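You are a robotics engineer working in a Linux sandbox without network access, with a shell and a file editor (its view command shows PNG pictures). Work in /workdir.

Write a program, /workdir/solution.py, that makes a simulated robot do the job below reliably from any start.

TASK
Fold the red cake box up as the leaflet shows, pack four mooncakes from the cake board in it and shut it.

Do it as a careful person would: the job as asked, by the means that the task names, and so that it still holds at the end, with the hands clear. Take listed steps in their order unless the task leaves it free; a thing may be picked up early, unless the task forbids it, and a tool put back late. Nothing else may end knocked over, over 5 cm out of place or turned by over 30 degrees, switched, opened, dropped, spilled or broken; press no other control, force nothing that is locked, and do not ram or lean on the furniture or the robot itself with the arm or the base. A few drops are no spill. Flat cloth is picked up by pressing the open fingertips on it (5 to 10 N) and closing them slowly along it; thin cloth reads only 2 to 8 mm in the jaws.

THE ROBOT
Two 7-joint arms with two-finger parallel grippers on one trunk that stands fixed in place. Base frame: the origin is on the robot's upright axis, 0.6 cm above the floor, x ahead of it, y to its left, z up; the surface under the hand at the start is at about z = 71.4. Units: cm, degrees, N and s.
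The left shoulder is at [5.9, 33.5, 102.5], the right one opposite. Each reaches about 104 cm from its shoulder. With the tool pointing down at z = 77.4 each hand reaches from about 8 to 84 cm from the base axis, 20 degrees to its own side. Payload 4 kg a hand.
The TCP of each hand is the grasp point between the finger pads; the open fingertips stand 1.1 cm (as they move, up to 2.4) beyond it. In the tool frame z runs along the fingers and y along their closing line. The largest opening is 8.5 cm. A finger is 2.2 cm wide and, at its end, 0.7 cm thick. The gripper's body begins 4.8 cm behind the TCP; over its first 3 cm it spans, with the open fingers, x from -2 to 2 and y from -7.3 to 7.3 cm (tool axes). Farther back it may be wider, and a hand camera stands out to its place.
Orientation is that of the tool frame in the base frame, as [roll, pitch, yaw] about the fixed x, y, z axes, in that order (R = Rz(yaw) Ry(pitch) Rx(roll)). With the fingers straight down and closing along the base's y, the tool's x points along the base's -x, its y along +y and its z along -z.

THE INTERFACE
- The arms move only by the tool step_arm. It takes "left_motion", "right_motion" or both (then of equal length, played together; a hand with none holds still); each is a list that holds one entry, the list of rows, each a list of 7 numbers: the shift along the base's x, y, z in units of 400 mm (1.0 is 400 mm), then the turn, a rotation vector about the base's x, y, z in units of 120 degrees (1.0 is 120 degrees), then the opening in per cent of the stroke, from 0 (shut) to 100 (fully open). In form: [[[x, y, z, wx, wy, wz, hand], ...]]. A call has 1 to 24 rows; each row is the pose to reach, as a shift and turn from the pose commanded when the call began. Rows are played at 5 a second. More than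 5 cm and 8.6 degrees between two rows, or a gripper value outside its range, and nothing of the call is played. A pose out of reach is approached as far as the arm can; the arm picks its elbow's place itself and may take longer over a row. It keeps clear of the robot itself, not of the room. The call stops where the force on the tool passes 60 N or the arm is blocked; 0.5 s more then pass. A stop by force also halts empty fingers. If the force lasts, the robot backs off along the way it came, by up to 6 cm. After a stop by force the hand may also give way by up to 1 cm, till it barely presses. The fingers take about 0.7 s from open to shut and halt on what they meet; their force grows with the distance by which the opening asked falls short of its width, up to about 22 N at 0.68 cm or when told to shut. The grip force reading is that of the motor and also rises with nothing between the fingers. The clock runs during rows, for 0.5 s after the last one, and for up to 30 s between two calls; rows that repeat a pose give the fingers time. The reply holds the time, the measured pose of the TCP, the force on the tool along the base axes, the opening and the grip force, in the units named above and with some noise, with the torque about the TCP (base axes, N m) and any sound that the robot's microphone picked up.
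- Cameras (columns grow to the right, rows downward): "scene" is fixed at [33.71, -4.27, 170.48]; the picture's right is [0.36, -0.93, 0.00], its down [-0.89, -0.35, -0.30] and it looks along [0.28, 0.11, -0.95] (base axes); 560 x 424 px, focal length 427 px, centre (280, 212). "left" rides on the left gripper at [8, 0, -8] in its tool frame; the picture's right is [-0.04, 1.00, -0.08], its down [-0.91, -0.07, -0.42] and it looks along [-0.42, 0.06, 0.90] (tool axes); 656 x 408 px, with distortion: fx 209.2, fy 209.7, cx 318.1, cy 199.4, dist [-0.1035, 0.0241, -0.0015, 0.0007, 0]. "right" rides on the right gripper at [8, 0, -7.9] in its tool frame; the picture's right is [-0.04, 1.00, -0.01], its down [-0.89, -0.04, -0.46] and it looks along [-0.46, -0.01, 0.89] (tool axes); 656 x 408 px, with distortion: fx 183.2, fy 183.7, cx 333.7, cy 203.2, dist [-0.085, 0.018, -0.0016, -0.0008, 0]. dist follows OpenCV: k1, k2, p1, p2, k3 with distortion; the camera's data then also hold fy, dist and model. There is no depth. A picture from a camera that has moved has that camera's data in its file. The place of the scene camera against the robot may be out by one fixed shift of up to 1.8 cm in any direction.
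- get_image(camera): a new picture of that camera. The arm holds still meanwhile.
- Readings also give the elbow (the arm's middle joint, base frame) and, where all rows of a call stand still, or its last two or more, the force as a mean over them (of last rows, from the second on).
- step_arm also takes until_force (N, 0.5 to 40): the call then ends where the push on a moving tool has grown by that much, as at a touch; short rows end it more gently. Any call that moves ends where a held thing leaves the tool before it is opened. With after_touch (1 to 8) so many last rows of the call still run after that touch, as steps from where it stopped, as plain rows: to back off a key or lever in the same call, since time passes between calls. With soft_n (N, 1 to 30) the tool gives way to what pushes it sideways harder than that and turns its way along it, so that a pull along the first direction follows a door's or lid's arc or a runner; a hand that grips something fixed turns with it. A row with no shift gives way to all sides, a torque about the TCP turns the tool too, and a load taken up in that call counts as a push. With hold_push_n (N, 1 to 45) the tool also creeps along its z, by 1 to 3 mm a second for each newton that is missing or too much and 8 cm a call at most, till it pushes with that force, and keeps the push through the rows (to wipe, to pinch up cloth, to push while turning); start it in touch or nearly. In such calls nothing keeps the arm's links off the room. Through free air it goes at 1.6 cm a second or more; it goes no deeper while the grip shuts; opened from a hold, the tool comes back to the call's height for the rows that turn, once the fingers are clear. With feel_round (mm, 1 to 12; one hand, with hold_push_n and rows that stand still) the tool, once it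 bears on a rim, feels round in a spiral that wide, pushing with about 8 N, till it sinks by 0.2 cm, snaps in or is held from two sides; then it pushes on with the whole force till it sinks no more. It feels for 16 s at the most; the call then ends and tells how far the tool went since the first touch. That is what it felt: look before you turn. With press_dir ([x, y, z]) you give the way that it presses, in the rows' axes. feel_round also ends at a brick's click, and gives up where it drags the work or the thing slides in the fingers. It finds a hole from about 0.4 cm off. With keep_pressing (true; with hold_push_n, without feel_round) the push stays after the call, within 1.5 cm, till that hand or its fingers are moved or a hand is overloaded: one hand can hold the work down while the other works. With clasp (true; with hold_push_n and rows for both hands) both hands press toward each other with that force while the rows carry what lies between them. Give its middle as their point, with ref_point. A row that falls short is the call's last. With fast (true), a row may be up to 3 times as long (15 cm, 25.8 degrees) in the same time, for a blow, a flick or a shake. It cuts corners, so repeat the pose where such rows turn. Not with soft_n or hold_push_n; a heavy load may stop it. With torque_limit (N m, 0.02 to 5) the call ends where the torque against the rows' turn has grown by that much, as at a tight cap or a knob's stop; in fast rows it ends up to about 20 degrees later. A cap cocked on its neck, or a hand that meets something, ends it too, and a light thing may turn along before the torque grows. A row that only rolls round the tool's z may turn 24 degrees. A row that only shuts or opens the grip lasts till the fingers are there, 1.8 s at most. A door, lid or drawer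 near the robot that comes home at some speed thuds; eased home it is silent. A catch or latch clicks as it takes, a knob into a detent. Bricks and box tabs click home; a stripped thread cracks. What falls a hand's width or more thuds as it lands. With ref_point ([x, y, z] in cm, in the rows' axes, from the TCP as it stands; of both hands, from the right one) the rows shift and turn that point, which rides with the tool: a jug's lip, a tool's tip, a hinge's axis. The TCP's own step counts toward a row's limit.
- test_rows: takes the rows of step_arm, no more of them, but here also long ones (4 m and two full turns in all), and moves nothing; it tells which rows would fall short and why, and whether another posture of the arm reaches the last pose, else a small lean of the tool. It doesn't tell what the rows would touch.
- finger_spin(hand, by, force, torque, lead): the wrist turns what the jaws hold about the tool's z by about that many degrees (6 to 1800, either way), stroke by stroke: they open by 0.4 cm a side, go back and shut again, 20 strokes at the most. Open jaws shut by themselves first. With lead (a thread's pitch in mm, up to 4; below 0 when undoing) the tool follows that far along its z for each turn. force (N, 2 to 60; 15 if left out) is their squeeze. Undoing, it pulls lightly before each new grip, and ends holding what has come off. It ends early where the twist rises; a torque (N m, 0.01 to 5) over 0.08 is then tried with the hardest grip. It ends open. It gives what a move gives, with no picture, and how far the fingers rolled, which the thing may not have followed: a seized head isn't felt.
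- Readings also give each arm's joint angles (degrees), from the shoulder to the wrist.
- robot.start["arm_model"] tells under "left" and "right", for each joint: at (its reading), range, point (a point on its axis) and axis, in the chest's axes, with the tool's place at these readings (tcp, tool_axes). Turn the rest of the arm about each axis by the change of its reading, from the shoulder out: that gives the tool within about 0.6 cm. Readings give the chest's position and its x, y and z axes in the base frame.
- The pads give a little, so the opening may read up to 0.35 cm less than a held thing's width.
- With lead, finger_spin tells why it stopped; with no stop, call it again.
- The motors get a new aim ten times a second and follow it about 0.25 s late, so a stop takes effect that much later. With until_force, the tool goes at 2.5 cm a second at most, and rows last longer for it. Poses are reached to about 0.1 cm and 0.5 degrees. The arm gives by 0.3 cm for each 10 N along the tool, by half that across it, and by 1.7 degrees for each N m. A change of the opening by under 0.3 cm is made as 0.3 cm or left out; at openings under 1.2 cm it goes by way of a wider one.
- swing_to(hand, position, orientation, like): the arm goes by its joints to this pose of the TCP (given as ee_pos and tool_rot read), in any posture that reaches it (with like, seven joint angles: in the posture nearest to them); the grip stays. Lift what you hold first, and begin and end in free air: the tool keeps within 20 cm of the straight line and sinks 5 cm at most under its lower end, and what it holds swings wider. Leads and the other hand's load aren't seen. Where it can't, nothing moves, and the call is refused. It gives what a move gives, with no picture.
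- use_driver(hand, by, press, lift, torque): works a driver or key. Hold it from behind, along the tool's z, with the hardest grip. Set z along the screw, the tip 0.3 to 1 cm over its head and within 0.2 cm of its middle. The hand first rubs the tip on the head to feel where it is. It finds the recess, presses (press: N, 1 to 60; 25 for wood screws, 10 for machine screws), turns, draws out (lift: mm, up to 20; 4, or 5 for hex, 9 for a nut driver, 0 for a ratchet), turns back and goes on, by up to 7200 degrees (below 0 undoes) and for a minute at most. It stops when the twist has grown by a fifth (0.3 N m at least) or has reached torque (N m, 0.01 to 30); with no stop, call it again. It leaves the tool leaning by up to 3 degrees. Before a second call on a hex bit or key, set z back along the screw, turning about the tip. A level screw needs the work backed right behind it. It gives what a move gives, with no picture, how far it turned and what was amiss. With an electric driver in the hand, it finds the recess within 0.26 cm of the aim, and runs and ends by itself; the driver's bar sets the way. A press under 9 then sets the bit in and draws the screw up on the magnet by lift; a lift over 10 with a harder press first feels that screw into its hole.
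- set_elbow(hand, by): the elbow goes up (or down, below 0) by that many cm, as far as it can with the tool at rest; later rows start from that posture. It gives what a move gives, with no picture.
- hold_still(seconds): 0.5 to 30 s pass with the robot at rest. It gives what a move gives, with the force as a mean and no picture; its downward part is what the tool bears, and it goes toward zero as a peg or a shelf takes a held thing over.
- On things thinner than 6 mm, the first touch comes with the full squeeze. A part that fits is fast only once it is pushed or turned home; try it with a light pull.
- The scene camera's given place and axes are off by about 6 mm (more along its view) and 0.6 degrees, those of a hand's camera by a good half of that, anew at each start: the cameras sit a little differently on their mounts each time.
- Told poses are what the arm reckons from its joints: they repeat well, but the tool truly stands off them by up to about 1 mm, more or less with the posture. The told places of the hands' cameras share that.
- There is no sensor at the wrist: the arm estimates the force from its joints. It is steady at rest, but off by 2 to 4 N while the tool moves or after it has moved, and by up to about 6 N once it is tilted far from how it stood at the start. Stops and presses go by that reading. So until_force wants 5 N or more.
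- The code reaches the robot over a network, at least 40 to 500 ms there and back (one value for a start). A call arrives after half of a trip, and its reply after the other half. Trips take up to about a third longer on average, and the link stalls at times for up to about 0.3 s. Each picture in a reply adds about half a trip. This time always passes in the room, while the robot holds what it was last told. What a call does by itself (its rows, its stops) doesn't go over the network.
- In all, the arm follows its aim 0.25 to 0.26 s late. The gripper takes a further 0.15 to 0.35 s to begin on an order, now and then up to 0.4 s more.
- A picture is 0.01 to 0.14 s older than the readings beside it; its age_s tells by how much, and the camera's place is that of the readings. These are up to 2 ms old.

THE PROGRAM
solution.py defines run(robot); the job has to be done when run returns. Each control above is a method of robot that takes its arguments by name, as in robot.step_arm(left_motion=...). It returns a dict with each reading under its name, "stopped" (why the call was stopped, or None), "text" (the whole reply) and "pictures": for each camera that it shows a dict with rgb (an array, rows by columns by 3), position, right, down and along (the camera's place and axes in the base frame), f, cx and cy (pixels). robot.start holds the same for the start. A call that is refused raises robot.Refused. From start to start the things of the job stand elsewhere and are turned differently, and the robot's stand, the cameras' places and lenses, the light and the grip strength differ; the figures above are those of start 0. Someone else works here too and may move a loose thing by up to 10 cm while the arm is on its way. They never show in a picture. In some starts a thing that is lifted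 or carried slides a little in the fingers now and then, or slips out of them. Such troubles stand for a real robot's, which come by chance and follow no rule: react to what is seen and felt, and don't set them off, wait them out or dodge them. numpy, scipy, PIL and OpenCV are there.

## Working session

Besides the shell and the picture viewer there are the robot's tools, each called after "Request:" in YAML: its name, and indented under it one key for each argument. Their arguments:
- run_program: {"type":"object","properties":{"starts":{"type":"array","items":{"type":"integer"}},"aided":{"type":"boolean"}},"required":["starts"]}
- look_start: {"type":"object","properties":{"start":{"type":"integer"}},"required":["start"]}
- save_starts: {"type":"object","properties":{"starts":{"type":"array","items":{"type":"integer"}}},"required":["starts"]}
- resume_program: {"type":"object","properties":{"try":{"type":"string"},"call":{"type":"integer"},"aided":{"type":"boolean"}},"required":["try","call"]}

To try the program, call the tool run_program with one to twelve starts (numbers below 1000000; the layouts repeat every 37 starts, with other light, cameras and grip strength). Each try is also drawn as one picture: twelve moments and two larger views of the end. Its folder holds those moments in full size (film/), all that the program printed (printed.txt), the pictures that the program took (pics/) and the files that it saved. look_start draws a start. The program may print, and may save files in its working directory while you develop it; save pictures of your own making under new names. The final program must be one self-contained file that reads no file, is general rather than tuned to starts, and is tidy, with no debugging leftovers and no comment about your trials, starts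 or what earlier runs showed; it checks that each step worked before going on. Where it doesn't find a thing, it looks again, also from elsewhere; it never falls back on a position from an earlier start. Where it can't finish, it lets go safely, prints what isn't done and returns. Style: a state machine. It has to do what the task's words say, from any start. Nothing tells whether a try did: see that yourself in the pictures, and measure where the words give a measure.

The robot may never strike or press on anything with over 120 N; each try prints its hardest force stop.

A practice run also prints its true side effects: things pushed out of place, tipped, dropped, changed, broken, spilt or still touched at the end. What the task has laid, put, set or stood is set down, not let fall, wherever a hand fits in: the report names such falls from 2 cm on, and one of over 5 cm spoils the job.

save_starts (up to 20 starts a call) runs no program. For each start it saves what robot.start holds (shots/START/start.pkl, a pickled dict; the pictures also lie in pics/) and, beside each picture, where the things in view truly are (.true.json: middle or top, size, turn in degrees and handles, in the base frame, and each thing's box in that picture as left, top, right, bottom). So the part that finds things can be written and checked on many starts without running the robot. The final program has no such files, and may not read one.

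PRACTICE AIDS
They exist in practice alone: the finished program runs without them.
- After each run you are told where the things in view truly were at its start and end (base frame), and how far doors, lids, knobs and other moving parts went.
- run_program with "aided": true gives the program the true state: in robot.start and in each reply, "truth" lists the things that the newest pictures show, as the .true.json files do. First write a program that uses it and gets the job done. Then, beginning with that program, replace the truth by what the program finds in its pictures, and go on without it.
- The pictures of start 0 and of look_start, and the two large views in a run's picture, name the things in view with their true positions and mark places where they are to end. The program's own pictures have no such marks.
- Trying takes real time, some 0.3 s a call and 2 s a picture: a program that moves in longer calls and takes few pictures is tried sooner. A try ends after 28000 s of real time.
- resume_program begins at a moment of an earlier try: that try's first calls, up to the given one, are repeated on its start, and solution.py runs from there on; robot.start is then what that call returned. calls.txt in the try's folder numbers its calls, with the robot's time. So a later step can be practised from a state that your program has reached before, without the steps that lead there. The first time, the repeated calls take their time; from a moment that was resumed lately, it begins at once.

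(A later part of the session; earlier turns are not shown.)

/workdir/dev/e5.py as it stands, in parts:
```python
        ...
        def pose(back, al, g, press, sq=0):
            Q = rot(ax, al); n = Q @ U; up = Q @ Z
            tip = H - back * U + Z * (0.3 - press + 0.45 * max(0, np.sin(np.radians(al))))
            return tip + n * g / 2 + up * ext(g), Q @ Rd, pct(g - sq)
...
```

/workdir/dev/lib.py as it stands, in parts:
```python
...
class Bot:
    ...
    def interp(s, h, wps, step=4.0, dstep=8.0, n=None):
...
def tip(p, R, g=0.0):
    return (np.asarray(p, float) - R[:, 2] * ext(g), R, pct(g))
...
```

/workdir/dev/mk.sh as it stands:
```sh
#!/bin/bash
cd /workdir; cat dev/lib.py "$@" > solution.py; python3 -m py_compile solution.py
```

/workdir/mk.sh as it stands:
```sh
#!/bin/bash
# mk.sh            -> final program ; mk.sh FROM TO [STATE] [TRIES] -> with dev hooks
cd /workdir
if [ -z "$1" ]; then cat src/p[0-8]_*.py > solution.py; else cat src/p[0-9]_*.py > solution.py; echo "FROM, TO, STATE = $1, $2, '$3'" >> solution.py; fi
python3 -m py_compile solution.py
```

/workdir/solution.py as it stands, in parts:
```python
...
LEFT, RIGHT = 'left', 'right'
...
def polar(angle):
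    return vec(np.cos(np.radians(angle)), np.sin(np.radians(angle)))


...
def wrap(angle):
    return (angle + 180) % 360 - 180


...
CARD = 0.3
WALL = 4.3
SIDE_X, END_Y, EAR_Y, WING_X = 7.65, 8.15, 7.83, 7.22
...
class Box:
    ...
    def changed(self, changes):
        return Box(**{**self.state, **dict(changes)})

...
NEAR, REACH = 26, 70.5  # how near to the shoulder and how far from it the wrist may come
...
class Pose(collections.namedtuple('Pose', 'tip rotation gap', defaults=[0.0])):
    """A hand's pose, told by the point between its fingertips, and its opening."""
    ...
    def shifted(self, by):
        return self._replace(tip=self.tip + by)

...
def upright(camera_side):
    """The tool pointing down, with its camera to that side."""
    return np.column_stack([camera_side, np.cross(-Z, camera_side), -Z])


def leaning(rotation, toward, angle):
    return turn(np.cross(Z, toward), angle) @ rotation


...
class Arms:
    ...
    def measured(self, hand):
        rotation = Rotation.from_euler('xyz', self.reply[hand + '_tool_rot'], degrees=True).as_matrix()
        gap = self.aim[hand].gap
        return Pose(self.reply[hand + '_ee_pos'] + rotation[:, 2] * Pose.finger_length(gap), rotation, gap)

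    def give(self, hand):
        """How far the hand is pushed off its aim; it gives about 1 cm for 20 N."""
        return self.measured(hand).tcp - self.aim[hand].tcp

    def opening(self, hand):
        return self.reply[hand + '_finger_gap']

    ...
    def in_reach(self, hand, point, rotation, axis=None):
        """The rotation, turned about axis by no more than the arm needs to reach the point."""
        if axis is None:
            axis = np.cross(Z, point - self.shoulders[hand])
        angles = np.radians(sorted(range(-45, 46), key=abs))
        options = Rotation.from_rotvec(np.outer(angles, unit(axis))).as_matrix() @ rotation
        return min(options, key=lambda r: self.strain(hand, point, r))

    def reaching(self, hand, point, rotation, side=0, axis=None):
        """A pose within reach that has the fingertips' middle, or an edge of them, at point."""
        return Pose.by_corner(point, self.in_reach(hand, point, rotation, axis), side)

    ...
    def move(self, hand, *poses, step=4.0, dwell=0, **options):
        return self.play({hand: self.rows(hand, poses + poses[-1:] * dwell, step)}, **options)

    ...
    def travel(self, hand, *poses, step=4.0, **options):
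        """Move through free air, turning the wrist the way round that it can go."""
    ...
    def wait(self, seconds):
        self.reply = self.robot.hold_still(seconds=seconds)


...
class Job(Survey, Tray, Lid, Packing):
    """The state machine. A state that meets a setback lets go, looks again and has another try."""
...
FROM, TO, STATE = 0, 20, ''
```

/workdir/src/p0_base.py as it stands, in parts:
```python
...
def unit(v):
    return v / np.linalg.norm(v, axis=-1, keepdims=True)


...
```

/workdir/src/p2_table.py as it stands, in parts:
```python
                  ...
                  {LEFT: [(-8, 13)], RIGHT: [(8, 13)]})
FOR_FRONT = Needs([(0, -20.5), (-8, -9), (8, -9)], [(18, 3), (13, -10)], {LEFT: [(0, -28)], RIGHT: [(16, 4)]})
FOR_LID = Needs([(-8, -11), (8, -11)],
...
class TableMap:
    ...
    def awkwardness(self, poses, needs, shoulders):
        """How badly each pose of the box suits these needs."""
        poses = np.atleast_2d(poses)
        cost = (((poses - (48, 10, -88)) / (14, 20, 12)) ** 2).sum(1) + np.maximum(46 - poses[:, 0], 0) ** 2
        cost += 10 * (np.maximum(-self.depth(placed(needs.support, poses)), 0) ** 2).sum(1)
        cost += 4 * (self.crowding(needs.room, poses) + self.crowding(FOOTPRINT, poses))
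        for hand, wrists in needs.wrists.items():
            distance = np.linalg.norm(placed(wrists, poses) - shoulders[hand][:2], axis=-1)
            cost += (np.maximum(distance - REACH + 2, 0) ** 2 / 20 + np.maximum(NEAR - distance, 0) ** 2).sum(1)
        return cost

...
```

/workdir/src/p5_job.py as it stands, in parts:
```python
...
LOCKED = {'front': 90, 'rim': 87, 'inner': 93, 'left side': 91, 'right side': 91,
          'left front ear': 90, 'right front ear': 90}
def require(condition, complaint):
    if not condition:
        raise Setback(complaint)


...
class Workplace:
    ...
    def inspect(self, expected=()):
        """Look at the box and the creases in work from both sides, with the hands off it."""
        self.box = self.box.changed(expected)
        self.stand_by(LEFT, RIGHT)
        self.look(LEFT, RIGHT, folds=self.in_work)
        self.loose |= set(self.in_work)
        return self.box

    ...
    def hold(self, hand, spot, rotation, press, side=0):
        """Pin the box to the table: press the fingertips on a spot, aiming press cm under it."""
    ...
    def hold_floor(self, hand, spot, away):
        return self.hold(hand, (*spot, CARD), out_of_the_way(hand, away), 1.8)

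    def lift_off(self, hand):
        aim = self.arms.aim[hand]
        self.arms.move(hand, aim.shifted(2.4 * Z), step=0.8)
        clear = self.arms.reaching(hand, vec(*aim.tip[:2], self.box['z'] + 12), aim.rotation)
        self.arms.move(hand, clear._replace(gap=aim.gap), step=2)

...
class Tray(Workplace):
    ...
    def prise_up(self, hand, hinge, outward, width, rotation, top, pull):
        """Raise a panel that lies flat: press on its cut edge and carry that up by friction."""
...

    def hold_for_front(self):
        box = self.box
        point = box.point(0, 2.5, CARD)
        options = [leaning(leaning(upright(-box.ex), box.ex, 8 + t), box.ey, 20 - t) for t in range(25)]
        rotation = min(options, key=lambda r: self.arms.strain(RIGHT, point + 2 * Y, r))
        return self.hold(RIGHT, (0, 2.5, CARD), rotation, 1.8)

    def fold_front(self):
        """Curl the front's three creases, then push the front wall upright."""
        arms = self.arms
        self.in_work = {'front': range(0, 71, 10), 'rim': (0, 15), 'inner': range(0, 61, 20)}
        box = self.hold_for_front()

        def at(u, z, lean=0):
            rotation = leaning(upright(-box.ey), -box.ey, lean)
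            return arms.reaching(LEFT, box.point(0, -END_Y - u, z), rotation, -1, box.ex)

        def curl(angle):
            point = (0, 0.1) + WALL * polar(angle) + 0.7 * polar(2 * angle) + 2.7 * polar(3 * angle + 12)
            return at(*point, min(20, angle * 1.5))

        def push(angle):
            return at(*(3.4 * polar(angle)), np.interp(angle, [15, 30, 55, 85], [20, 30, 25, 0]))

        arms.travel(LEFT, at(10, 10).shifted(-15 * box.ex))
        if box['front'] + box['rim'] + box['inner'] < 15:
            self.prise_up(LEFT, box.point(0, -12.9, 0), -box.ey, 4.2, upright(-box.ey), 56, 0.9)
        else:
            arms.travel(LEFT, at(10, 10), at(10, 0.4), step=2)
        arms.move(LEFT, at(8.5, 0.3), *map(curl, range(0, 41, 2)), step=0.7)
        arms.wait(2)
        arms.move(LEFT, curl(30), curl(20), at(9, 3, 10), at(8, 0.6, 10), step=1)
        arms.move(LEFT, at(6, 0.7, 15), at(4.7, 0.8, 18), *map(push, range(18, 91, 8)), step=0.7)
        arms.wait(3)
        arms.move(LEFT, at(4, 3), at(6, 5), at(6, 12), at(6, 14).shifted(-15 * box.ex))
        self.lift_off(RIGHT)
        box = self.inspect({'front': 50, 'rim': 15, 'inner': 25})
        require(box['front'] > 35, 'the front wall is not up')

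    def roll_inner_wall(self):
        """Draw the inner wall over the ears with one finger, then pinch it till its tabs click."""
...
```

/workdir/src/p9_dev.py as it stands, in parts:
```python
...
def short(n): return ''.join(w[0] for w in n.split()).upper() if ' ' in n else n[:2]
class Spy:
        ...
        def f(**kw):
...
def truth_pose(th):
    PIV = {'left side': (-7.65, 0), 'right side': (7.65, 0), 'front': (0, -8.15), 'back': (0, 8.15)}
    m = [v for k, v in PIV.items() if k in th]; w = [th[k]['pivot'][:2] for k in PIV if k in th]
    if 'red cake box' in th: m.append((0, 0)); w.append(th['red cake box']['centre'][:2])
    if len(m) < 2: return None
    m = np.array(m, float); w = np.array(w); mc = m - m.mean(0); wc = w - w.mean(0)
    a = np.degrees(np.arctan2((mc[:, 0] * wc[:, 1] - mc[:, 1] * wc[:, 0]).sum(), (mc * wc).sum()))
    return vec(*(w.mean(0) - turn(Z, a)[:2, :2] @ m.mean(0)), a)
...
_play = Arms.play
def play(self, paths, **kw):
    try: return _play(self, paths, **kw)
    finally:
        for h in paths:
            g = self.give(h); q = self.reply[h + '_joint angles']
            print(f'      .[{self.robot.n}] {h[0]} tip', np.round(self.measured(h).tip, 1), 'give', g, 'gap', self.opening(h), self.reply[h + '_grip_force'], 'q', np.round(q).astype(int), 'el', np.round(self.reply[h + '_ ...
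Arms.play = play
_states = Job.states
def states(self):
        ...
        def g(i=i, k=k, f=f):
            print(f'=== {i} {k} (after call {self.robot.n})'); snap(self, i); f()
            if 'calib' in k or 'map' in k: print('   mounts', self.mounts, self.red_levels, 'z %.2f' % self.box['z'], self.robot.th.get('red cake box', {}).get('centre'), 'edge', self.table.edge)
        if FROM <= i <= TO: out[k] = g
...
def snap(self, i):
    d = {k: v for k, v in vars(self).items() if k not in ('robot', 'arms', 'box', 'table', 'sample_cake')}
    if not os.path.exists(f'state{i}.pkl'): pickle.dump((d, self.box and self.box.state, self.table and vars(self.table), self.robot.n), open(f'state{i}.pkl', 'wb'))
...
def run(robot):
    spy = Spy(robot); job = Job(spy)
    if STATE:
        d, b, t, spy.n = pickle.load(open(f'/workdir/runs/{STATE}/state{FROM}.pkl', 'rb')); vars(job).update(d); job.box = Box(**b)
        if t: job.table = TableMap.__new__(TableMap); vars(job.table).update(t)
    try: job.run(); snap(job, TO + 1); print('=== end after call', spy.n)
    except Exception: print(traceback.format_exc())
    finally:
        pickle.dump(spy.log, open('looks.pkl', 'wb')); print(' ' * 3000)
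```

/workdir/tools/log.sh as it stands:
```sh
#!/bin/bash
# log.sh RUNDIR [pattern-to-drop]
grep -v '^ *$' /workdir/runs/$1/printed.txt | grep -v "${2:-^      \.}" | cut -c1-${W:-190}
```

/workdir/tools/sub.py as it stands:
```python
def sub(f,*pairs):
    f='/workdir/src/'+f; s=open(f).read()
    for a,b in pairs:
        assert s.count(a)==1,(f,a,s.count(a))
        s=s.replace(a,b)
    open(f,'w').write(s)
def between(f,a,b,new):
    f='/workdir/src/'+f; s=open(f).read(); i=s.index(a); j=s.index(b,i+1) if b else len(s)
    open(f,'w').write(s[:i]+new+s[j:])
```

```bash
cd /workdir; W=150 tools/log.sh 051_start8 | sed -n '/=== 11/,$p' | head -40; echo; W=150 tools/log.sh 051_start33 | grep -v "look [lr] " | head -60
```

```text
=== 11 fold the front wall up (after call 176)
 [179] look l [  56.9   11.9 -101.7] err [ 0.2  -0.11] -0.7 ag [0.98]  
 [182] look l [  56.9   11.9 -101.6] err [ 0.17 -0.16] -0.7 ag [0.95]  
 [203] look lr [  57.7   12.  -101.1] err [0.21 0.08] -0.5 ag [0.84 0.87 0.84 0.87] fr=55/46 ri=12/2 in=17/44 
=== 12 roll the inner wall in (after call 203)
 [206] look l [  57.4   12.1 -101.4] err [ 0.18 -0.23] -0.8 ag [0.94] fr=54/46 ri=13/2 in=17/44 
 [209] look l [  57.5   12.1 -101.5] err [ 0.16 -0.14] -0.9 ag [0.89 0.89] ri=13/2 in=17/44 
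 [230] look lr [  57.8   12.3 -100.4] err [ 0.12 -0.03] -0.3 ag [0.99 0.76 0.68 0.6 ] fr=54/52 ri=11/31 in=95/76 
Setback at "roll the inner wall in": the inner wall has not locked
 [236] look lr [  57.8   12.2 -100.4] err [ 0.15 -0.04] -0.3 ag [1.   0.96] fr=51/52 ri=51/31 in=52/76 
=== 12 roll the inner wall in (after call 236)
 [239] look l [  57.7   12.2 -100.5] err [ 0.19 -0.08] -0.5 ag [1.] ri=51/31 in=53/76 
 [242] look l [  57.7   12.2 -100.4] err [ 0.2 -0.1] -0.4 ag [0.96] ri=51/31 in=53/76 
Setback at "roll the inner wall in": the inner wall jams
   [250] !! stopped in row 6 (left hand): the held thing left the tool; the commanded pose is now the measured one
 [257] look lr [ 57.8  12.4 -99.9] err [ 0.2  -0.08] -0.5 ag [0.99 0.94] fr=47/48 ri=52/31 in=52/76 
=== 12 roll the inner wall in (after call 257)
 [260] look l [  57.8   12.4 -100.1] err [ 0.2  -0.12] -0.6 ag [0.99] ri=52/31 in=52/76 
 [263] look l [ 57.8  12.4 -99.9] err [ 0.21 -0.1 ] -0.5 ag [0.96] ri=52/31 in=53/76 
   [278] !! stopped in row 3 (left hand): the held thing left the tool; the commanded pose is now the measured one
 [286] look lr [ 58.1  12.6 -99.3] err [ 0.14 -0.  ] -0.5 ag [0.98 0.77 0.62 0.43] fr=44/43 ri=4/24 in=87/62 LFE=90/79 
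Setback at "roll the inner wall in": the inner wall has not locked
 [292] look lr [ 58.1  12.6 -99.4] err [ 0.08 -0.03] -0.5 ag [0.97 0.76 0.97 0.76] fr=44/43 ri=4/24 in=87/62 LFE=90/79 
=== 12 roll the inner wall in (after call 292)
 [295] look l [ 58.   12.5 -99.5] err [ 0.16 -0.07] -0.8 ag [0.98] ri=4/24 in=86/62 LFE=90/79 
 [298] look l [ 58.   12.6 -99.4] err [ 0.18 -0.08] -0.6 ag [0.95] ri=3/24 in=86/62 LFE=90/79 
   [313] !! stopped in row 2 (left hand): the held thing left the tool; the commanded pose is now the measured one
 [321] look lr [ 58.2  12.7 -98.7] err [ 0.17 -0.03] -0.7 ag [0.99 0.78 0.92 0.85] fr=54/52 ri=10/30 in=94/76 
Setback at "roll the inner wall in": the inner wall has not locked
Not done: roll the inner wall in; make room for the lid; raise the lid; fold the left wing in; fold the right wing in; fold the flap; bring the box to
=== end after call 323

=== 0 find the box (after call 0)
=== 1 feel the table (after call 3)
   [5] !! stopped in row 15 (left hand): the force on the tool changed by as much as was asked; the commanded pose now lies on the row's line, as far 
=== 2 map the table (after call 7)
   mounts {'left': array([-0.19,  0.05,  0.06,  0.02, -0.09, -0.  ]), 'right': array([ 0.2 , -0.21,  0.03, -0.14,  0.2 ,  0.1 ])} {'left': np.float32(
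=== 3 fold one side up (after call 23)
 [46] look lr [ 48.3   5.7 -88.2] err [-0.04 -0.12] 0.1 ag [0.98 0.93] LS=88/90 LFE=-34/-36 LBE=-31/-36 
=== 4 turn the box to the hands (after call 46)
 [59] look lr [ 48.1   9.9 -88.7] err [ 0.01 -0.11] 0.2 ag [0.99 0.93]  
=== 5 fold the other side up (after call 59)
 [82] look lr [ 48.1   9.9 -88.7] err [ 0.02 -0.14] 0.1 ag [0.92 0.97] RS=88/90 RFE=-32/-33 RBE=-31/-33 
=== 6 fold the right front ear in (after call 82)
 [102] look lr [ 48.2   9.9 -88.8] err [ 0.   -0.13] 0.1 ag [0.87 0.98] RS=89/90 RFE=90/88 
=== 7 fold the right back ear in (after call 102)
 [122] look lr [ 48.2   9.9 -88.8] err [ 0.03 -0.13] -0.0 ag [0.89 0.98] RS=89/90 RBE=91/90 
=== 8 fold the left front ear in (after call 122)
 [142] look lr [ 48.3  10.  -88.6] err [ 0.01 -0.11] 0.1 ag [0.89 0.9  0.89 0.9 ] LS=89/91 LFE=90/89 
=== 9 fold the left back ear in (after call 142)
 [162] look lr [ 48.4  10.1 -88.7] err [ 0.03 -0.05] -0.1 ag [0.9 0.9 0.9 0.9] LS=89/91 LBE=91/92 
=== 10 make room for the front (after call 162)
=== 11 fold the front wall up (after call 162)
 [189] look lr [ 48.5  10.1 -89.2] err [ 0.07 -0.03] -0.0 ag [0.86 0.81 0.93 0.94] fr=41/40 ri=10/5 in=36/43 
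=== 12 roll the inner wall in (after call 189)
   [196] !! left hand out of reach, approached as far as the arm can: row 12 (row 12: joint 4 at its end (1 is at the shoulder); short by 1.6 cm and 8
   [197] !! left hand out of reach, approached as far as the arm can: row 1
   [198] !! left hand out of reach, approached as far as the arm can: row 1 (row 1: joint 4 at its end (1 is at the shoulder); short by 1.4 cm and 7.0
Setback at "roll the inner wall in": a pose is out of reach
 [204] look lr [ 48.4  10.2 -88.9] err [ 0.05 -0.28] 0.5 ag [0.77 0.81 0.77 0.81] fr=40/40 ri=8/5 in=50/43 
=== 12 roll the inner wall in (after call 204)
   [211] !! left hand out of reach, approached as far as the arm can: row 12 (row 12: joint 4 at its end (1 is at the shoulder); short by 1.3 cm and 6
   [212] !! left hand out of reach, approached as far as the arm can: row 1
   [213] !! left hand out of reach, approached as far as the arm can: row 1 (row 1: joint 4 at its end (1 is at the shoulder); short by 1.2 cm and 6.0
Setback at "roll the inner wall in": a pose is out of reach
 [219] look lr [ 49.   10.4 -89. ] err [0.06 0.18] -0.0 ag [0.94 0.83 0.94 0.83] fr=41/40 ri=10/5 in=51/43 
=== 12 roll the inner wall in (after call 219)
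   [226] !! left hand out of reach, approached as far as the arm can: row 11 (row 11: joint 4 at its end (1 is at the shoulder); short by 0.5 cm and 2
   [227] !! left hand out of reach, approached as far as the arm can: row 1
   [228] !! left hand out of reach, approached as far as the arm can: row 1 (row 1: joint 4 at its end (1 is at the shoulder); short by 0.9 cm and 5.0
Setback at "roll the inner wall in": a pose is out of reach
 [234] look lr [ 48.9  10.6 -88.9] err [ 0.04 -0.08] -0.0 ag [0.92 0.75 0.92 0.75] fr=41/40 ri=5/5 in=46/43 
=== 12 roll the inner wall in (after call 234)
   [241] !! left hand out of reach, approached as far as the arm can: row 12 (row 12: joint 4 at its end (1 is at the shoulder); short by 1.4 cm and 7
   [242] !! left hand out of reach, approached as far as the arm can: row 1
   [243] !! left hand out of reach, approached as far as the arm can: row 1 (row 1: joint 4 at its end (1 is at the shoulder); short by 1.3 cm and 7.0
Setback at "roll the inner wall in": a pose is out of reach
Not done: roll the inner wall in; make room for the lid; raise the lid; fold the left wing in; fold the right wing in; fold the flap; bring the box to
=== end after call 245
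```

```bash
cd /workdir && sed -n '/^def front/,$p' dev/s1.py; for r in $(grep -l "click" runs/0[23]*/printed.txt); do echo $r; done; r=$(grep -l "click" runs/0[23]*/printed.txt | tail -1); grep -v '^ *$' $r | grep -B42 -m1 click | grep "BOX" | cut -c1-120
```

```text
def front(b):
    wk, hd = 'left', 'right'
    W, ex, ey = frame(b, zt); Rw = tool(-Z, x=-ey); U = -ey
    b.go(wk, tip(W(-15, -18, 9), Rw))
    k = Held(b, hd, 0, 2, lambda ex, ey: lean(lean(tool(-Z, x=-ex), ex, 8), ey, 20))
    lift(b, k, wk, (0, -12.9), U, 4.2, Rw, 56, 0.9)
    H = k.W(0, -8.15, 0)
    def P(u, z, t=0):
        R = lean(Rw, U, t); return tip(H + u * U + z * Z + 1.1 * R[:, 0], R)
    def curl(a): return P(*(A(0, 0.1) + 4.32 * e(a) + .69 * e(2 * a) + 2.7 * e(3 * a + 12)), min(20, a * 1.5))
    b.go(wk, P(8.5, 0.3), *[curl(a) for a in np.arange(0, 41, 2)], step=0.7); wait(b, 2)
    b.go(wk, curl(30), curl(20), P(9, 3, 10), P(8, 0.6, 10), step=1); b.state('rest', cam=wk)
    b.go(wk, P(6, 0.7, 15), P(4.7, 0.8, 18), *[P(*(3.4 * e(t)), np.interp(t, [15, 30, 55, 85], [20, 30, 25, 0])) for t in range(18, 91, 8)], step=0.7); b.show(wk); wait(b, 3)
    b.go(wk, P(4, 3), P(6, 5), P(6, 11)); b.state('rest', cam=wk)
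    k.off(3)
def roll(b):
    wk, hd = 'left', 'right'
    k = Held(b, hd, 0, 2, lambda ex, ey: lean(lean(tool(-Z, x=-ex), ex, 8), ey, 20), 3); ex, ey = k.ex, k.ey
    Rw = tool(-Z, x=ex)
    def G(yi, z, g, t=0):
        R = lean(Rw, -ey, t); return tip(k.W(-2.5, yi, z) + R[:, 1] * g / 2, R, g)
    b.go(wk, G(-14.5, 11, 3, 20)); chk(b, wk)
    b.go(wk, G(-14.5, 5.8, 3, 20), step=1.5)
    b.go(wk, G(-11, 6.5, 3, 20), G(-8.5, 6.6, 3, 20), G(-7, 6.3, 3, 20), G(-6.0, 5.7, 3, 20), G(-5.6, 5.0, 3, 20), G(-5.4, 4.3, 3.3, 20), G(-5.2, 3.6, 3.5, 20), step=1)
    for a in ((-5.2, 3.6, 3.5, 20), (-5.0, 2.8, 3.7, 18), (-4.8, 2, 3.7, 14), (-4.8, 1.0, 3.7, 5), (-5.7, 0.9, 2.7), (-6.4, 0.8, 2.0), (-6.9, 0.7, 1.5), (-7.3, 0.6, 1.0), (-7.8, 0.5, 0), (-7.6, 0.4, 0)):
        b.go(wk, G(*a), *S2, step=0.5); b.show(wk, a); b.state(cam=wk)
        if (b.meas(wk)[0] - b.cmd[wk][0])[2] > 1.6: raise SystemExit
    b.go(wk, G(-6.3, 1.0, 3), *S2, *S2); b.state('open', cam=wk)
    b.go(wk, G(-6.3, 8, 3)); k.off(); b.state('up', cam=wk)
STAGES = [lambda b: side(b, -1), lambda b: side(b, 1), lambda b: ears(b, 1), lambda b: ears(b, -1), front, roll]
def main(robot):
    b = Bot(robot)
    for i, f in enumerate(STAGES):
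        if FROM <= i <= TO:
            print('=== stage', i, 'after call', b.n); f(b)
    print('=== end', b.n)
runs/030_start33/printed.txt
[9]  BOX [49.1, 6.1, 71.7] -89.0  FW=91 IW=114 LBE=90 LFE=93 LS=91 RBE=91 RFE=92 RS=90 WT=13
[11]  BOX [49.1, 6.1, 71.7] -89.0  IW=129 WT=12
[13]  BOX [49.1, 6.1, 71.7] -89.0  IW=139 LFE=90 RFE=90
[15]  BOX [49.2, 6.1, 71.7] -89.0  
[17]  BOX [49.2, 6.1, 71.7] -89.0  IW=122 WT=54
```

```bash
cd /workdir && W=130 tools/log.sh 051_start8 zzz | grep -A26 -m1 '\.\[192\]' | cut -c7-100 | grep -v "ook\| r tip"; W=130 tools/log.sh 051_start8 zzz | grep -A8 -m1 '\.\[217\]' | cut -c7-100
```

```text
.[192] l tip [46.4 14.1 76.2] give [0.02 0.02 0.08] gap 0.0 36.1 q [ 11  37 -25 127  94  21  7
.[194] l tip [40.1 15.4 71.3] give [ 0.04  0.02 -0.05] gap 0.0 36.8 q [ 15  42 -20 129  86  17
.[195] l tip [47.9 13.9 74.3] give [ 0.06  0.05 -0.02] gap 0.0 35.9 q [ 48  46  36 104 141 -42
.[197] l tip [45.1 29.7 85. ] give [0.07 0.02 0.03] gap 0.0 36.9 q [ 37  29  45 113 152 -49  3
.[200] l tip [55.9 31.9 87.9] give [ 0.02 -0.01 -0.03] gap 0.0 37.3 q [ 29  39  47  90 150 -65
 roll the inner wall in (after call 203)
.[204] l tip [56.8 32.  87.9] give [ 0.01  0.02 -0.01] gap 0.0 36.7 q [ 29  40  47  88 149 -66
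.[210] l tip [42.5 17.7 81.5] give [0.07 0.03 0.02] gap 2.99 0.1 q [ 66  29  53 135 106 -20 -3
.[211] l tip [42.5 17.8 76.3] give [0.07 0.09 0.1 ] gap 2.99 0.2 q [ 61  38  47 137  74 -23  -
.[212] l tip [51.3 16.  74.9] give [0.07 0.09 0.25] gap 3.37 0.9 q [ 52  44  42 122  91 -23 -1
.[213] l tip [51.5 16.  74.1] give [0.15 0.09 0.14] gap 3.64 1.1 q [ 51  45  41 122  87 -23 -1
.[214] l tip [51.5 15.9 73.3] give [0.12 0.   0.12] gap 3.64 0.7 q [ 51  47  40 120  94 -24 -2
.[215] l tip [51.7 15.9 72.6] give [0.09 0.04 0.13] gap 3.64 0.5 q [ 52  49  43 115 106 -29 -3
.[216] l tip [51.6 15.9 71.9] give [0.08 0.08 0.07] gap 3.64 0.6 q [ 51  54  48 106 120 -43 -4
.[217] l tip [51.5 16.  71.9] give [ 0.35  0.03 -0.  ] gap 2.92 13.2 q [ 50  57  50 100 126 -5
.[218] l tip [51.1 16.1 71.6] give [ 0.28  0.06 -0.18] gap 2.12 7.7 q [ 50  56  50 101 125 -50
.[219] l tip [50.8 16.1 71.4] give [ 0.3   0.04 -0.28] gap 1.68 9.0 q [ 50  57  50 101 125 -50
.[220] l tip [50.5 16.2 71.3] give [ 0.14  0.09 -0.24] gap 1.04 9.6 q [ 51  56  50 102 125 -50
.[217] l tip [51.5 16.  71.9] give [ 0.35  0.03 -0.  ] gap 2.92 13.2 q [ 50  57  50 100 126 -5
.[218] l tip [51.1 16.1 71.6] give [ 0.28  0.06 -0.18] gap 2.12 7.7 q [ 50  56  50 101 125 -50
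.[219] l tip [50.8 16.1 71.4] give [ 0.3   0.04 -0.28] gap 1.68 9.0 q [ 50  57  50 101 125 -50
.[220] l tip [50.5 16.2 71.3] give [ 0.14  0.09 -0.24] gap 1.04 9.6 q [ 51  56  50 102 125 -50
.[221] l tip [50.5 16.2 71.3] give [ 0.13  0.1  -0.12] gap 0.95 45.2 q [ 51  57  50 101 125 -5
.[222] l tip [50.5 16.2 71.3] give [-0.06  0.14 -0.02] gap 0.95 44.7 q [ 51  57  50 101 125 -5
.[223] l tip [50.5 16.2 72. ] give [0.09 0.11 0.04] gap 3.04 0.9 q [ 51  56  50 102 125 -50 -5
.[224] l tip [52.8 27.9 85.1] give [0.04 0.04 0.09] gap 2.99 0.1 q [ 41  43  59  98 139 -63 -4
.[225] r tip [59.9 11.6 71.9] give [ 0.05 -0.01  0.04] gap 0.0 24.2 q [ 24  73 -21  42   0  66
```

```bash
cd /workdir && grep -v '^ *$' runs/030_start33/printed.txt | cut -c1-130 | head -30;  for r in 028 029; do grep -v '^ *$' runs/${r}_start33/printed.txt | grep -i "rest" | tail -3| cut -c1-130; done; sed -n 215,224p runs/051_start8/calls.txt | cut -c1-200; python3 tools/ov.py 051_start8 203 230
```

```text
=== stage 5 after call 0
[8] (-5.2, 3.6, 3.5, 20) l err [-0.02 -0.03  0.28] r 0.3 F [-4.4 -1.9 10.5] gap 3.64 2.5
[9]  BOX [49.1, 6.1, 71.7] -89.0  FW=91 IW=114 LBE=90 LFE=93 LS=91 RBE=91 RFE=92 RS=90 WT=13
[10] (-5.0, 2.8, 3.7, 18) l err [-0.12 -0.04  0.62] r 0.2 F [-6.1  1.8 16.5] gap 3.67 5.3
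[11]  BOX [49.1, 6.1, 71.7] -89.0  IW=129 WT=12
[12] (-4.8, 2, 3.7, 14) l err [-0.28 -0.06  0.86] r 0.4 F [-8.2  0.8 23.3] gap 3.74 7.9
[13]  BOX [49.1, 6.1, 71.7] -89.0  IW=139 LFE=90 RFE=90
[14] (-4.8, 1.0, 3.7, 5) l err [-0.19 -0.1   1.25] r 0.7 F [-10.    2.6  29.2] gap 3.89 13.5
[15]  BOX [49.2, 6.1, 71.7] -89.0  
[16] (-5.7, 0.9, 2.7) l err [-0.15 -0.09  1.  ] r 0.8 F [-10.1   3.9  25.3] gap 2.99 16.1
[17]  BOX [49.2, 6.1, 71.7] -89.0  IW=122 WT=54
   SOUND ['heard: click, click']
[18] (-6.4, 0.8, 2.0) l err [-0.05 -0.09  1.1 ] r 0.3 F [-7.   3.7 25.2] gap 2.41 30.6
[19]  BOX [49.2, 6.1, 71.7] -89.0  IW=87 WT=94
  call 20 stopped: stopped in row 3 (left hand): the held thing left the tool; the commanded pose is now the measured one
[20] (-6.9, 0.7, 1.5) l err [0. 0. 0.] r 0.0 F [-0.4 -1.9  2.2] gap 1.58 0.5
[21]  BOX [49.3, 6.1, 71.7] -89.0  FW=89 IW=88 LFE=90 WT=91
[22] (-7.3, 0.6, 1.0) l err [-0.02  0.    0.05] r 0.3 F [-2.2 -1.6  1.2] gap 1.04 1.4
[23]  BOX [49.3, 6.1, 71.7] -89.0  IW=89 WT=91
[24] (-7.8, 0.5, 0) l err [-0.04 -0.02  0.17] r 0.3 F [-3.6 -1.7  5.7] gap 0.94 69.6
[25]  BOX [49.4, 6.1, 71.7] -89.0  FW=90 IW=90
[26] (-7.6, 0.4, 0) l err [-0.1  -0.03  0.26] r 0.3 F [-5.4 -1.1  8.1] gap 0.94 69.3
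[27]  BOX [49.6, 6.1, 71.7] -89.0  
[29] open BOX [49.5, 6.2, 71.7] -89.0  FW=89 WT=88
[32] up BOX [49.5, 6.1, 71.7] -89.0  
=== end 32
[102] rest BOX [48.8, 6.1, 71.7] -89.0 0 FW=1 IW=35 LBE=78 LFE=79 LS=82 RBE=78 RFE=78 RS=82 WT=1
[107] rest BOX [49.1, 6.2, 71.7] -89.0 0 FW=16 IW=45 LBE=78 LFE=79 LS=82 RBE=78 RFE=78 RS=82 WT=1
[111] rest BOX [49.5, 6.2, 71.7] -89.0 0 FW=44 IW=45 LBE=78 LFE=79 LS=80 RBE=78 RFE=78 RS=80 WT=2
[118] rest BOX [49.6, 6.0, 71.7] -89.0  IW=18
[123] rest BOX [49.8, 6.1, 71.7] -89.0  FW=17 IW=43 WT=1
[127] rest BOX [49.8, 6.1, 71.7] -89.0  FW=48
215 483.8 s step_arm
216 485.6 s step_arm
217 487.3 s step_arm
218 489.4 s step_arm
219 491.4 s step_arm
220 493.4 s step_arm
221 494.9 s step_arm
222 496.4 s step_arm
223 498.4 s step_arm
224 501.1 s step_arm
```

View /workdir/v/a.png

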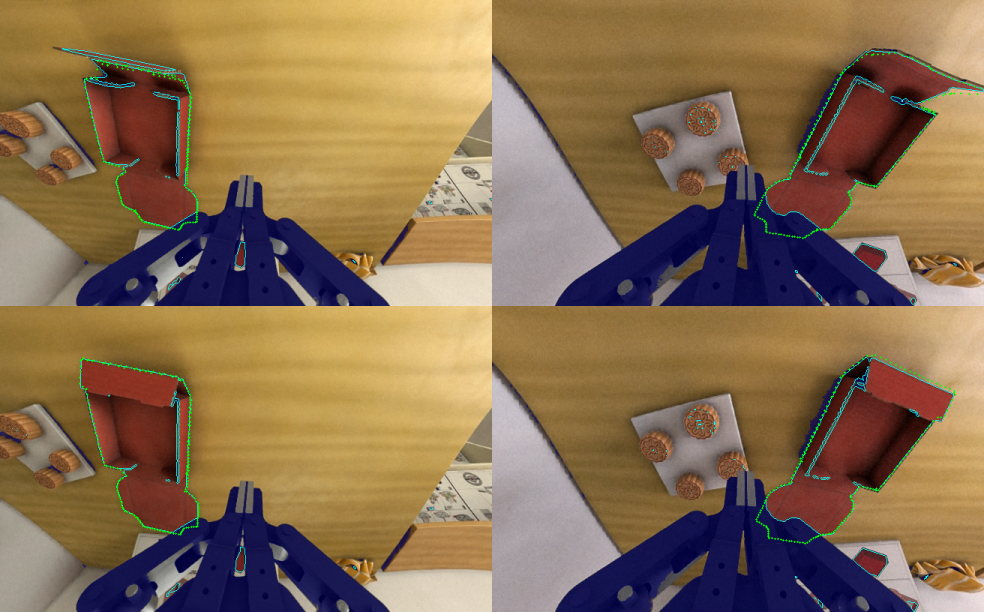

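```bash
cd /workdir && python3 - <<'E'
exec(open('/workdir/tools/sub.py').read())
sub('p2_table.py',("[(18, 3), (13, -10)], {LEFT: [(0, -28)], RIGHT: [(16, 4)]})","[(13, -10), (11, -19)], {LEFT: [(-5, 14)], RIGHT: [(0, -8)]})"),
("""(np.maximum(distance - REACH + 2, 0) ** 2 / 20 + np.maximum(NEAR - distance, 0) ** 2).sum(1)""","""(np.maximum(distance - REACH + 2, 0) ** 2).sum(1) / 20"""))
between('p5_job.py',"    def hold_for_front",None,'''    def hold_for_front(self):
        box = self.box
        return self.hold(LEFT, (0, 2.5, CARD), leaning(leaning(upright(box.ex), -box.ex, 8), box.ey, 20), 1.8)

    def fold_front(self):
        """Curl the front's three creases, then push the front wall upright."""
        arms = self.arms
        self.in_work = {'front': range(0, 71, 10), 'inner': range(0, 61, 15)}
        box = self.hold_for_front()

        def at(u, z, lean=0):
            rotation = leaning(upright(-box.ey), -box.ey, lean)
            return arms.reaching(RIGHT, box.point(0, -END_Y - u, z), rotation, -1, box.ey)

        def curl(angle):
            point = (0, 0.1) + WALL * polar(angle) + 0.7 * polar(2 * angle) + 2.7 * polar(3 * angle + 12)
            return at(*point, min(20, angle * 1.5))

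        def push(angle):
            return at(*(3.4 * polar(angle)), np.interp(angle, [15, 30, 55, 85], [20, 30, 25, 0]))

        arms.travel(RIGHT, at(10, 12).shifted(14 * box.ex))
        if box['front'] + box['inner'] < 15:
            self.prise_up(RIGHT, box.point(0, -12.9, 0), -box.ey, 4.2, upright(-box.ey), 56, 0.9)
        else:
            arms.travel(RIGHT, at(10, 10), at(10, 0.4), step=2)
        arms.move(RIGHT, at(8.5, 0.3), *map(curl, range(0, 41, 2)), step=0.7)
        arms.wait(2)
        arms.move(RIGHT, curl(30), curl(20), at(9, 3, 10), at(8, 0.6, 10), step=1)
        arms.move(RIGHT, at(6, 0.7, 15), at(4.7, 0.8, 18), *map(push, range(18, 99, 8)), step=0.7)
        arms.wait(3)
        arms.move(RIGHT, at(4, 3), at(6, 5), at(6, 12), at(6, 14).shifted(14 * box.ex))
        self.lift_off(LEFT)
        require(self.inspect({'front': 45, 'rim': 3, 'inner': 45})['front'] > 33, 'the front wall is not up')

    def roll_inner_wall(self):
        """Draw the inner wall over the ears with one finger, then pinch it till its tabs click."""
        arms = self.arms
        self.in_work = {'front': range(40, 91, 10), 'rim': (3, 30, 87), 'inner': (45, 70, 93)}
        box = self.hold_for_front()

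        def at(y, z, gap, lean=0):
            """The inner finger's pad at y, z."""
            point = box.point(2.5, y, z)
            rotation = arms.in_reach(RIGHT, point, leaning(upright(-box.ex), -box.ey, lean), box.ey)
            return Pose(point - rotation[:, 1] * gap / 2, rotation, gap)

        arms.travel(RIGHT, at(-14.5, 14, 3, 20).shifted(12 * box.ex), at(-14.5, 11, 3, 20))
        arms.move(RIGHT, at(-14.5, 5.8, 3, 20), step=1.5)
        arms.move(RIGHT, *(at(y, z, 3, 20) for y, z in ((-11, 6.5), (-8.5, 6.6), (-7, 6.3), (-6, 5.7), (-5.6, 5))),
                  at(-5.4, 4.3, 3.3, 20), step=1)
        clicks = arms.clicks
        for place in ((-5.2, 3.6, 3.5, 20), (-5, 2.8, 3.7, 18), (-4.8, 2, 3.7, 14), (-4.8, 1.8, 3.7, 5), (-5.7, 1.8, 2.7),
                      (-6.4, 1.8, 2), (-6.9, 1.8, 1.5), (-7.3, 1.8, 1), (-7.8, 1.8, 0), (-7.8, 1.3, 0), (-7.7, 0.9, 0), (-7.6, 0.4, 0)):
            arms.move(RIGHT, at(*place), step=0.5, dwell=2)
            require(arms.give(RIGHT)[2] < 1.6, 'the inner wall jams')
        pinched = arms.opening(RIGHT)
        arms.move(RIGHT, at(-6.3, 1, 3), dwell=4)
        arms.move(RIGHT, at(-6.3, 10, 3), at(-6.3, 14, 3).shifted(12 * box.ex), step=3)
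        self.lift_off(LEFT)
        box = self.inspect(LOCKED)
        require(box['front'] > 80 and (arms.clicks > clicks or 0.6 < pinched < 1.15), 'the inner wall has not locked')
        self.box = box.changed(LOCKED)
        self.loose -= set(LOCKED)


''')
between('p9_dev.py',"def play(self","Arms.play = play",'''PEEK = set(); NOW = [0]; SHOWN = {}; JOB = []
def play(self, paths, **kw):
    try: return _play(self, paths, **kw)
    finally:
        r = self.robot; b = JOB[0].box
        for h in paths:
            g = self.give(h); q = self.reply[h + '_joint angles']; tip = self.measured(h).tip
            if b: tip, g = (tip - b.origin) @ b.axes, g @ b.axes
            print(f'      .[{r.n}] {h[0]}', np.round(tip, 1), 'give', g, 'gap', self.opening(h), self.reply[h + '_grip_force'], '# q', np.round(q).astype(int), 'el', np.round(self.reply[h + '_elbow']).astype(int))
        if NOW[0] in PEEK and tip[2] < 10:
            r.get_image(camera=h); t = r.th.get('red cake box', {}); tp = truth_pose(r.th)
            print('      >', '' if tp is None else np.round(np.r_[(tp - b.pose)[:2] @ b.axes[:2, :2], wrap(tp[2] - b['yaw'])], 1), t.get('tilt') or '', ' '.join(f"{short(k)}={v['now']:.0f}" for k, v in sorted(r.th.items()) if 'now' in v and abs(v['now'] - SHOWN.get(k, 0)) > 1.5 and not SHOWN.update({k: v['now']})))
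''')
sub('p9_dev.py',("snap(self, i); f()\n","snap(self, i); NOW[0] = i; res = f()\n"),("        if FROM <= i","            return res\n        if FROM <= i"),("job = Job(spy)\n","job = Job(spy); JOB.append(job)\n"))
E
sed -i 's/>> solution.py; fi/>> solution.py; echo "PEEK = [$4]" >> solution.py; fi/' mk.sh
cat > tools/log.sh <<'E'
#!/bin/bash
# log.sh RUNDIR [pattern-to-drop] ; Q=1 keeps joints
grep -v '^ *$' /workdir/runs/$1/printed.txt | grep -v "${2:-^      [.>]}" | if [ -z "$Q" ]; then sed 's/ # q.*//'; else cat; fi | sed 's/  */ /g; s/\[ /[/g; s/ \]/]/g; s/; the commanded pose.*//; s/, approached as far as the arm can//; s/ (1 is at the shoulder)//' | cut -c1-${W:-170}
E
./mk.sh 10 20 051_start8 12; grep "=== 1[012]" runs/051_start8/printed.txt | head -3
```

```text
=== 10 make room for the front (after call 163)
=== 11 fold the front wall up (after call 176)
=== 12 roll the inner wall in (after call 203)
```

Request:
resume_program:
  try: "051_start8"
  call: 163
  aided: true

```text
start 8: the program ran to its end; ended at 773 s after 240 calls; force stops 0; side effects: none; picture: runs/052_start8/film.png
truly, at the start (base frame, cm): red cake box middle [60.1, 16.4, 71.2], turned 52.0 degrees; mooncake middle [57.5, -14.3, 73.4], turned -166.0 degrees; red cake box inside top [60.0, 16.5, 71.3], turned 52.0 degrees; mooncake middle [65.0, -9.2, 73.4], turned -103.0 degrees; mooncake middle [62.5, -22.0, 73.4], turned -177.0 degrees; mooncake middle [70.4, -16.8, 73.4], turned -155.0 degrees; red cake box left back ear middle [46.0, 15.0, 71.2], turned to 0.0 degrees (shut 90.0, open 0.0); red cake box back wall middle [52.0, 22.8, 71.2], turned to -0.0 degrees (shut 90.0, open 0.0); red cake box left side middle [54.1, 8.7, 71.2], turned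 to 0.0 degrees (shut 90.0, open 0.0); red cake box left lid wing middle [38.6, 22.0, 71.2], turned to 0.0 degrees (shut 90.0, open 0.0); red cake box lid middle [44.2, 28.8, 71.2], turned to 0.0 degrees (shut 90.0, open 0.0); red cake box right back ear middle [58.1, 30.4, 71.2], turned to 0.0 degrees (shut 90.0, open 0.0); red cake box right side middle [66.2, 24.1, 71.2], turned to 0.0 degrees (shut 90.0, open 0.0); red cake box front wall middle [68.3, 10.0, 71.2], turned to -0.0 degrees (shut 90.0, open 0.0); red cake box left front ear middle [62.4, 2.2, 71.2], turned to -0.0 degrees (shut 90.0, open 0.0); cake board middle [63.9, -16.0, 71.6], turned 18.0 degrees
truly, at the end (base frame, cm): red cake box middle [57.8, 11.6, 71.2], turned -102.0 degrees; mooncake middle [57.5, -14.3, 73.4], turned -166.0 degrees; red cake box inside top [58.0, 11.6, 71.3], turned -102.0 degrees; mooncake middle [65.0, -9.2, 73.4], turned -103.0 degrees; mooncake middle [62.5, -22.0, 73.4], turned -177.0 degrees; mooncake middle [70.4, -16.8, 73.4], turned -155.0 degrees; red cake box right side middle [56.2, 4.0, 73.3], turned to 86.1 degrees (shut 90.0, open 0.0); red cake box left side middle [59.5, 19.1, 73.3], turned to 90.8 degrees (shut 90.0, open 0.0); cake board middle [63.9, -16.0, 71.6], turned 18.0 degrees; red cake box right back ear middle [64.3, 4.7, 73.5], turned to 91.6 degrees (shut 90.0, open 0.0); red cake box left front ear middle [51.1, 18.1, 73.3], turned to 87.7 degrees (shut 90.0, open 0.0); red cake box inner wall middle [48.1, 13.8, 76.1], turned to 70.7 degrees (shut 90.0, open 0.0); red cake box right front ear middle [48.8, 8.4, 73.5], turned to 83.2 degrees (shut 90.0, open 0.0); red cake box wall top middle [46.6, 14.1, 74.4], turned to 25.3 degrees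 (shut 90.0, open 0.0); red cake box left back ear middle [66.5, 15.0, 73.3], turned to 91.1 degrees (shut 90.0, open 0.0); red cake box front wall middle [48.3, 13.7, 72.6], turned to 42.4 degrees (shut 90.0, open 0.0)
truly, parts that move: red cake box left back ear turns from 90 (shut) to 0 (open) degrees: 0 at the start, -65.2 to 159.4 on the way, 91.1 at the end; red cake box back wall turns from 90 (shut) to 0 (open) degrees: -0 at the start, -0.3 to -0 on the way, 0 at the end; red cake box left side turns from 90 (shut) to 0 (open) degrees: 0 at the start, 0 to 156.6 on the way, 90.8 at the end; red cake box left lid wing turns from 90 (shut) to 0 (open) degrees: 0 at the start, 0 to 0.3 on the way, 0.3 at the end; red cake box lid turns from 90 (shut) to 0 (open) degrees: 0 at the start, 0 to 0.1 on the way, -0 at the end; red cake box right back ear turns from 90 (shut) to 0 (open) degrees: 0 at the start, -33.2 to 159.5 on the way, 91.6 at the end; red cake box right side turns from 90 (shut) to 0 (open) degrees: 0 at the start, 0 to 147.9 on the way, 86.1 at the end; red cake box front wall turns from 90 (shut) to 0 (open) degrees: -0 at the start, -0 to 90.8 on the way, 42.4 at the end
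```

```bash
cd /workdir; tools/log.sh 052_start8 | head -12;  tools/log.sh 052_start8 zzz | sed -n '/=== 12/,/Setback/p' | head -42 | tail -32
```

```text
=== 10 make room for the front (after call 163)
 [166] look l [49.4 17.1 -89.3] err [0.16 -0.2] -0.4 ag [0.92] 
 [176] look lr [57. 11.9 -101.9] err [0.1 0.] -0.6 ag [0.99 0.93] 
=== 11 fold the front wall up (after call 176)
 [179] look r [57. 11.9 -101.7] err [0.05 0.03] -0.4 ag [0.94] 
 [182] look r [57.1 12. -101.8] err [0.03 -0.02] -0.3 ag [0.87 0.87] 
 [203] look lr [57.3 11.9 -102.3] err [0.04 0.08] -0.5 ag [0.98 0.94] fr=49/50 in=42/41 
=== 12 roll the inner wall in (after call 203)
 [206] look r [57.5 11.9 -101.8] err [0.01 0.2] -0.1 ag [0.96] 
 [211] look r [57.5 11.8 -101.9] err [0.06 0.22] -0.4 ag [0.91] 
 [250] look lr [57.5 11.6 -102.1] err [0.15 0.03] -0.1 ag [0.97 0.92] fr=51/52 ri=87/30 in=45/84 
Setback at "roll the inner wall in": the inner wall has not locked
 .[213] r [2.5 -15.8 5.4] give [-0.02 0.07 0.14] gap 2.99 0.0
 > [-0.1 -0.2 0.3] 
 .[215] r [2.4 -6.8 4.2] give [-0.1 0.12 0.42] gap 3.37 0.6
 > [-0.1 -0.2 0.2] fr=91 in=88 ri=13
 .[217] r [2.4 -6.8 3.4] give [-0.12 0.04 0.42] gap 3.37 1.0
 > [-0.1 -0.2 0.2] in=100 ri=10
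 .[219] r [2.4 -6.6 2.5] give [-0.07 0.14 0.3] gap 3.64 0.8
 > [-0.1 -0.1 0.4] in=112
 .[221] r [2.4 -6.5 1.9] give [-0.09 0.05 0.34] gap 3.67 2.1
 > [-0.1 -0.1 0.4] in=119
 .[223] r [2.5 -6.6 1.7] give [-0.02 0.04 0.08] gap 3.72 1.8
 > [-0. -0.1 0.3] fr=87 in=122 RFE=89 ri=8
 .[225] r [2.5 -6.8 1.7] give [0.02 0.29 -0.1] gap 3.28 41.8
 > [-0. -0.1 0.4] fr=90 in=137 ri=-1
 .[227] r [2.5 -6.8 1.6] give [0.03 0.6 -0.17] gap 3.25 38.7
 > [-0. -0.1 0.4] in=139 RS=88
 .[229] r [2.5 -6.9 1.5] give [0.03 0.77 -0.29] gap 3.08 40.5
 > [-0. -0.1 0.3] in=141
 .[231] r [2.5 -7.3 1.4] give [0.06 0.52 -0.39] gap 2.28 15.8
 > [0. -0.1 0.3] in=138 RS=90 ri=18
 .[233] r [2.6 -7.7 1.5] give [0.09 0.11 -0.34] gap 1.28 46.1
 > [0. -0.1 0.3] in=128 ri=45
 .[235] r [2.6 -7.9 1.5] give [0.09 -0.05 0.17] gap 0.92 30.1
 > [0. -0.1 0.2] in=122 ri=57
 .[237] r [2.6 -7.8 1.5] give [0.08 -0.13 0.57] gap 0.92 30.3
 > [0. -0. 0.3] 
 .[239] r [2.6 -7.8 1.5] give [0.08 -0.21 1.06] gap 0.92 29.4
 > [0. -0. 0.3] 
 .[241] r [2.5 -7.7 1.2] give [-0.01 0.1 0.18] gap 2.99 1.2
 > [0. -0. 0.3] in=118 ri=41
 .[243] r [14.4 -7.8 14.1] give [-0.08 0.03 0.08] gap 2.99 0.0
 .[244] l [-0.1 2.5 1.] give [-0.08 0.03 0.09] gap 0.0 36.7
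```

```bash
cd /workdir && head -3 runs/052_start8/calls.txt; sed -n 40p runs/052_start8/calls.txt; python3 - <<'E'
exec(open('/workdir/tools/sub.py').read())
between('p5_job.py',"    def hold_for_front","    def fold_front",'''    def hold_for_front(self):
        return self.hold_floor(LEFT, (0, 2), unit(self.box.ey - self.box.ex))

''')
between('p5_job.py',"    def roll_inner_wall",None,'''    def roll_inner_wall(self):
        """Draw the inner wall over the ears, pinch it upright and press on it till its tabs click."""
        arms = self.arms
        self.in_work = {'front': range(40, 91, 10), 'rim': (3, 30, 87), 'inner': (45, 70, 93)}
        box = self.hold_for_front()
        clicks = arms.clicks

        def at(y, z, gap=3, lean=20):
            """The inner finger's pad at y, z."""
            rotation = leaning(leaning(upright(-box.ex), box.ex, 22), -box.ey, lean)
            return Pose(box.point(2.5, y, z + 0.3) - rotation[:, 1] * gap / 2, rotation, gap)

        def on_rim(z, x=-4):
            return Pose(box.point(x, -7.7, z), leaning(upright(box.ey), -box.ex, 42))

        arms.travel(RIGHT, at(-14.5, 14).shifted(12 * box.ex), at(-14.5, 11))
        arms.move(RIGHT, at(-14.5, 5.8), step=1.5)
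        arms.move(RIGHT, at(-11, 6.5), at(-8.5, 6.6), at(-7, 6.3), at(-6, 5.7), at(-5.6, 5), step=1)
        for place in ((-5.5, 4.2, 3.2), (-5.7, 3.4, 2.85, 14), (-6.1, 2.7, 2.4, 7), (-6.6, 2.2, 1.85, 0),
                      (-7, 1.8, 1.4, 0), (-7.35, 1.5, 0.9, 0)):
            arms.move(RIGHT, at(*place), step=0.3, dwell=2)
            require(arms.give(RIGHT)[2] < 1.6, 'the inner wall jams')
        self.lift_off(LEFT)
        arms.travel(LEFT, on_rim(11, -7), on_rim(6), step=2)
        for z in (4, 3.2, 2.4):
            arms.move(LEFT, on_rim(z), step=0.4, dwell=2)
            if arms.clicks >= clicks + 2:
                break
        arms.move(RIGHT, at(-6.3, 1.8, 3, 0), dwell=4)
        arms.move(RIGHT, at(-6.3, 9, 3, 0).shifted(3 * box.ex), at(-6.3, 14, 3, 0).shifted(12 * box.ex), step=3)
        self.lift_off(LEFT)
        box = self.inspect(LOCKED)
        require(box['front'] > 80, 'the inner wall has not locked')
        self.box = box.changed(LOCKED)
        self.loose -= set(LOCKED)


''')
sub('p2_table.py',("LEFT: [(-5, 14)]","LEFT: [(-10, 12)]"))
sub('p9_dev.py',("snap(self, i); NOW[0] = i; res = f()\n","snap(self, i); NOW[0] = i\n            try: res = f()\n            except Setback:\n                if PEEK: raise RuntimeError(traceback.format_exc().split('\\n')[-2]) from None\n                raise\n"),
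("print(traceback.format_exc())","print(*traceback.format_exc().split('\\n')[-7:], sep='\\n')"))
E
./mk.sh 12 20 052_start8 12,20
```

```text
1 1.5 s step_arm
2 3.5 s step_arm
3 4.0 s get_image
40 88.3 s step_arm
```

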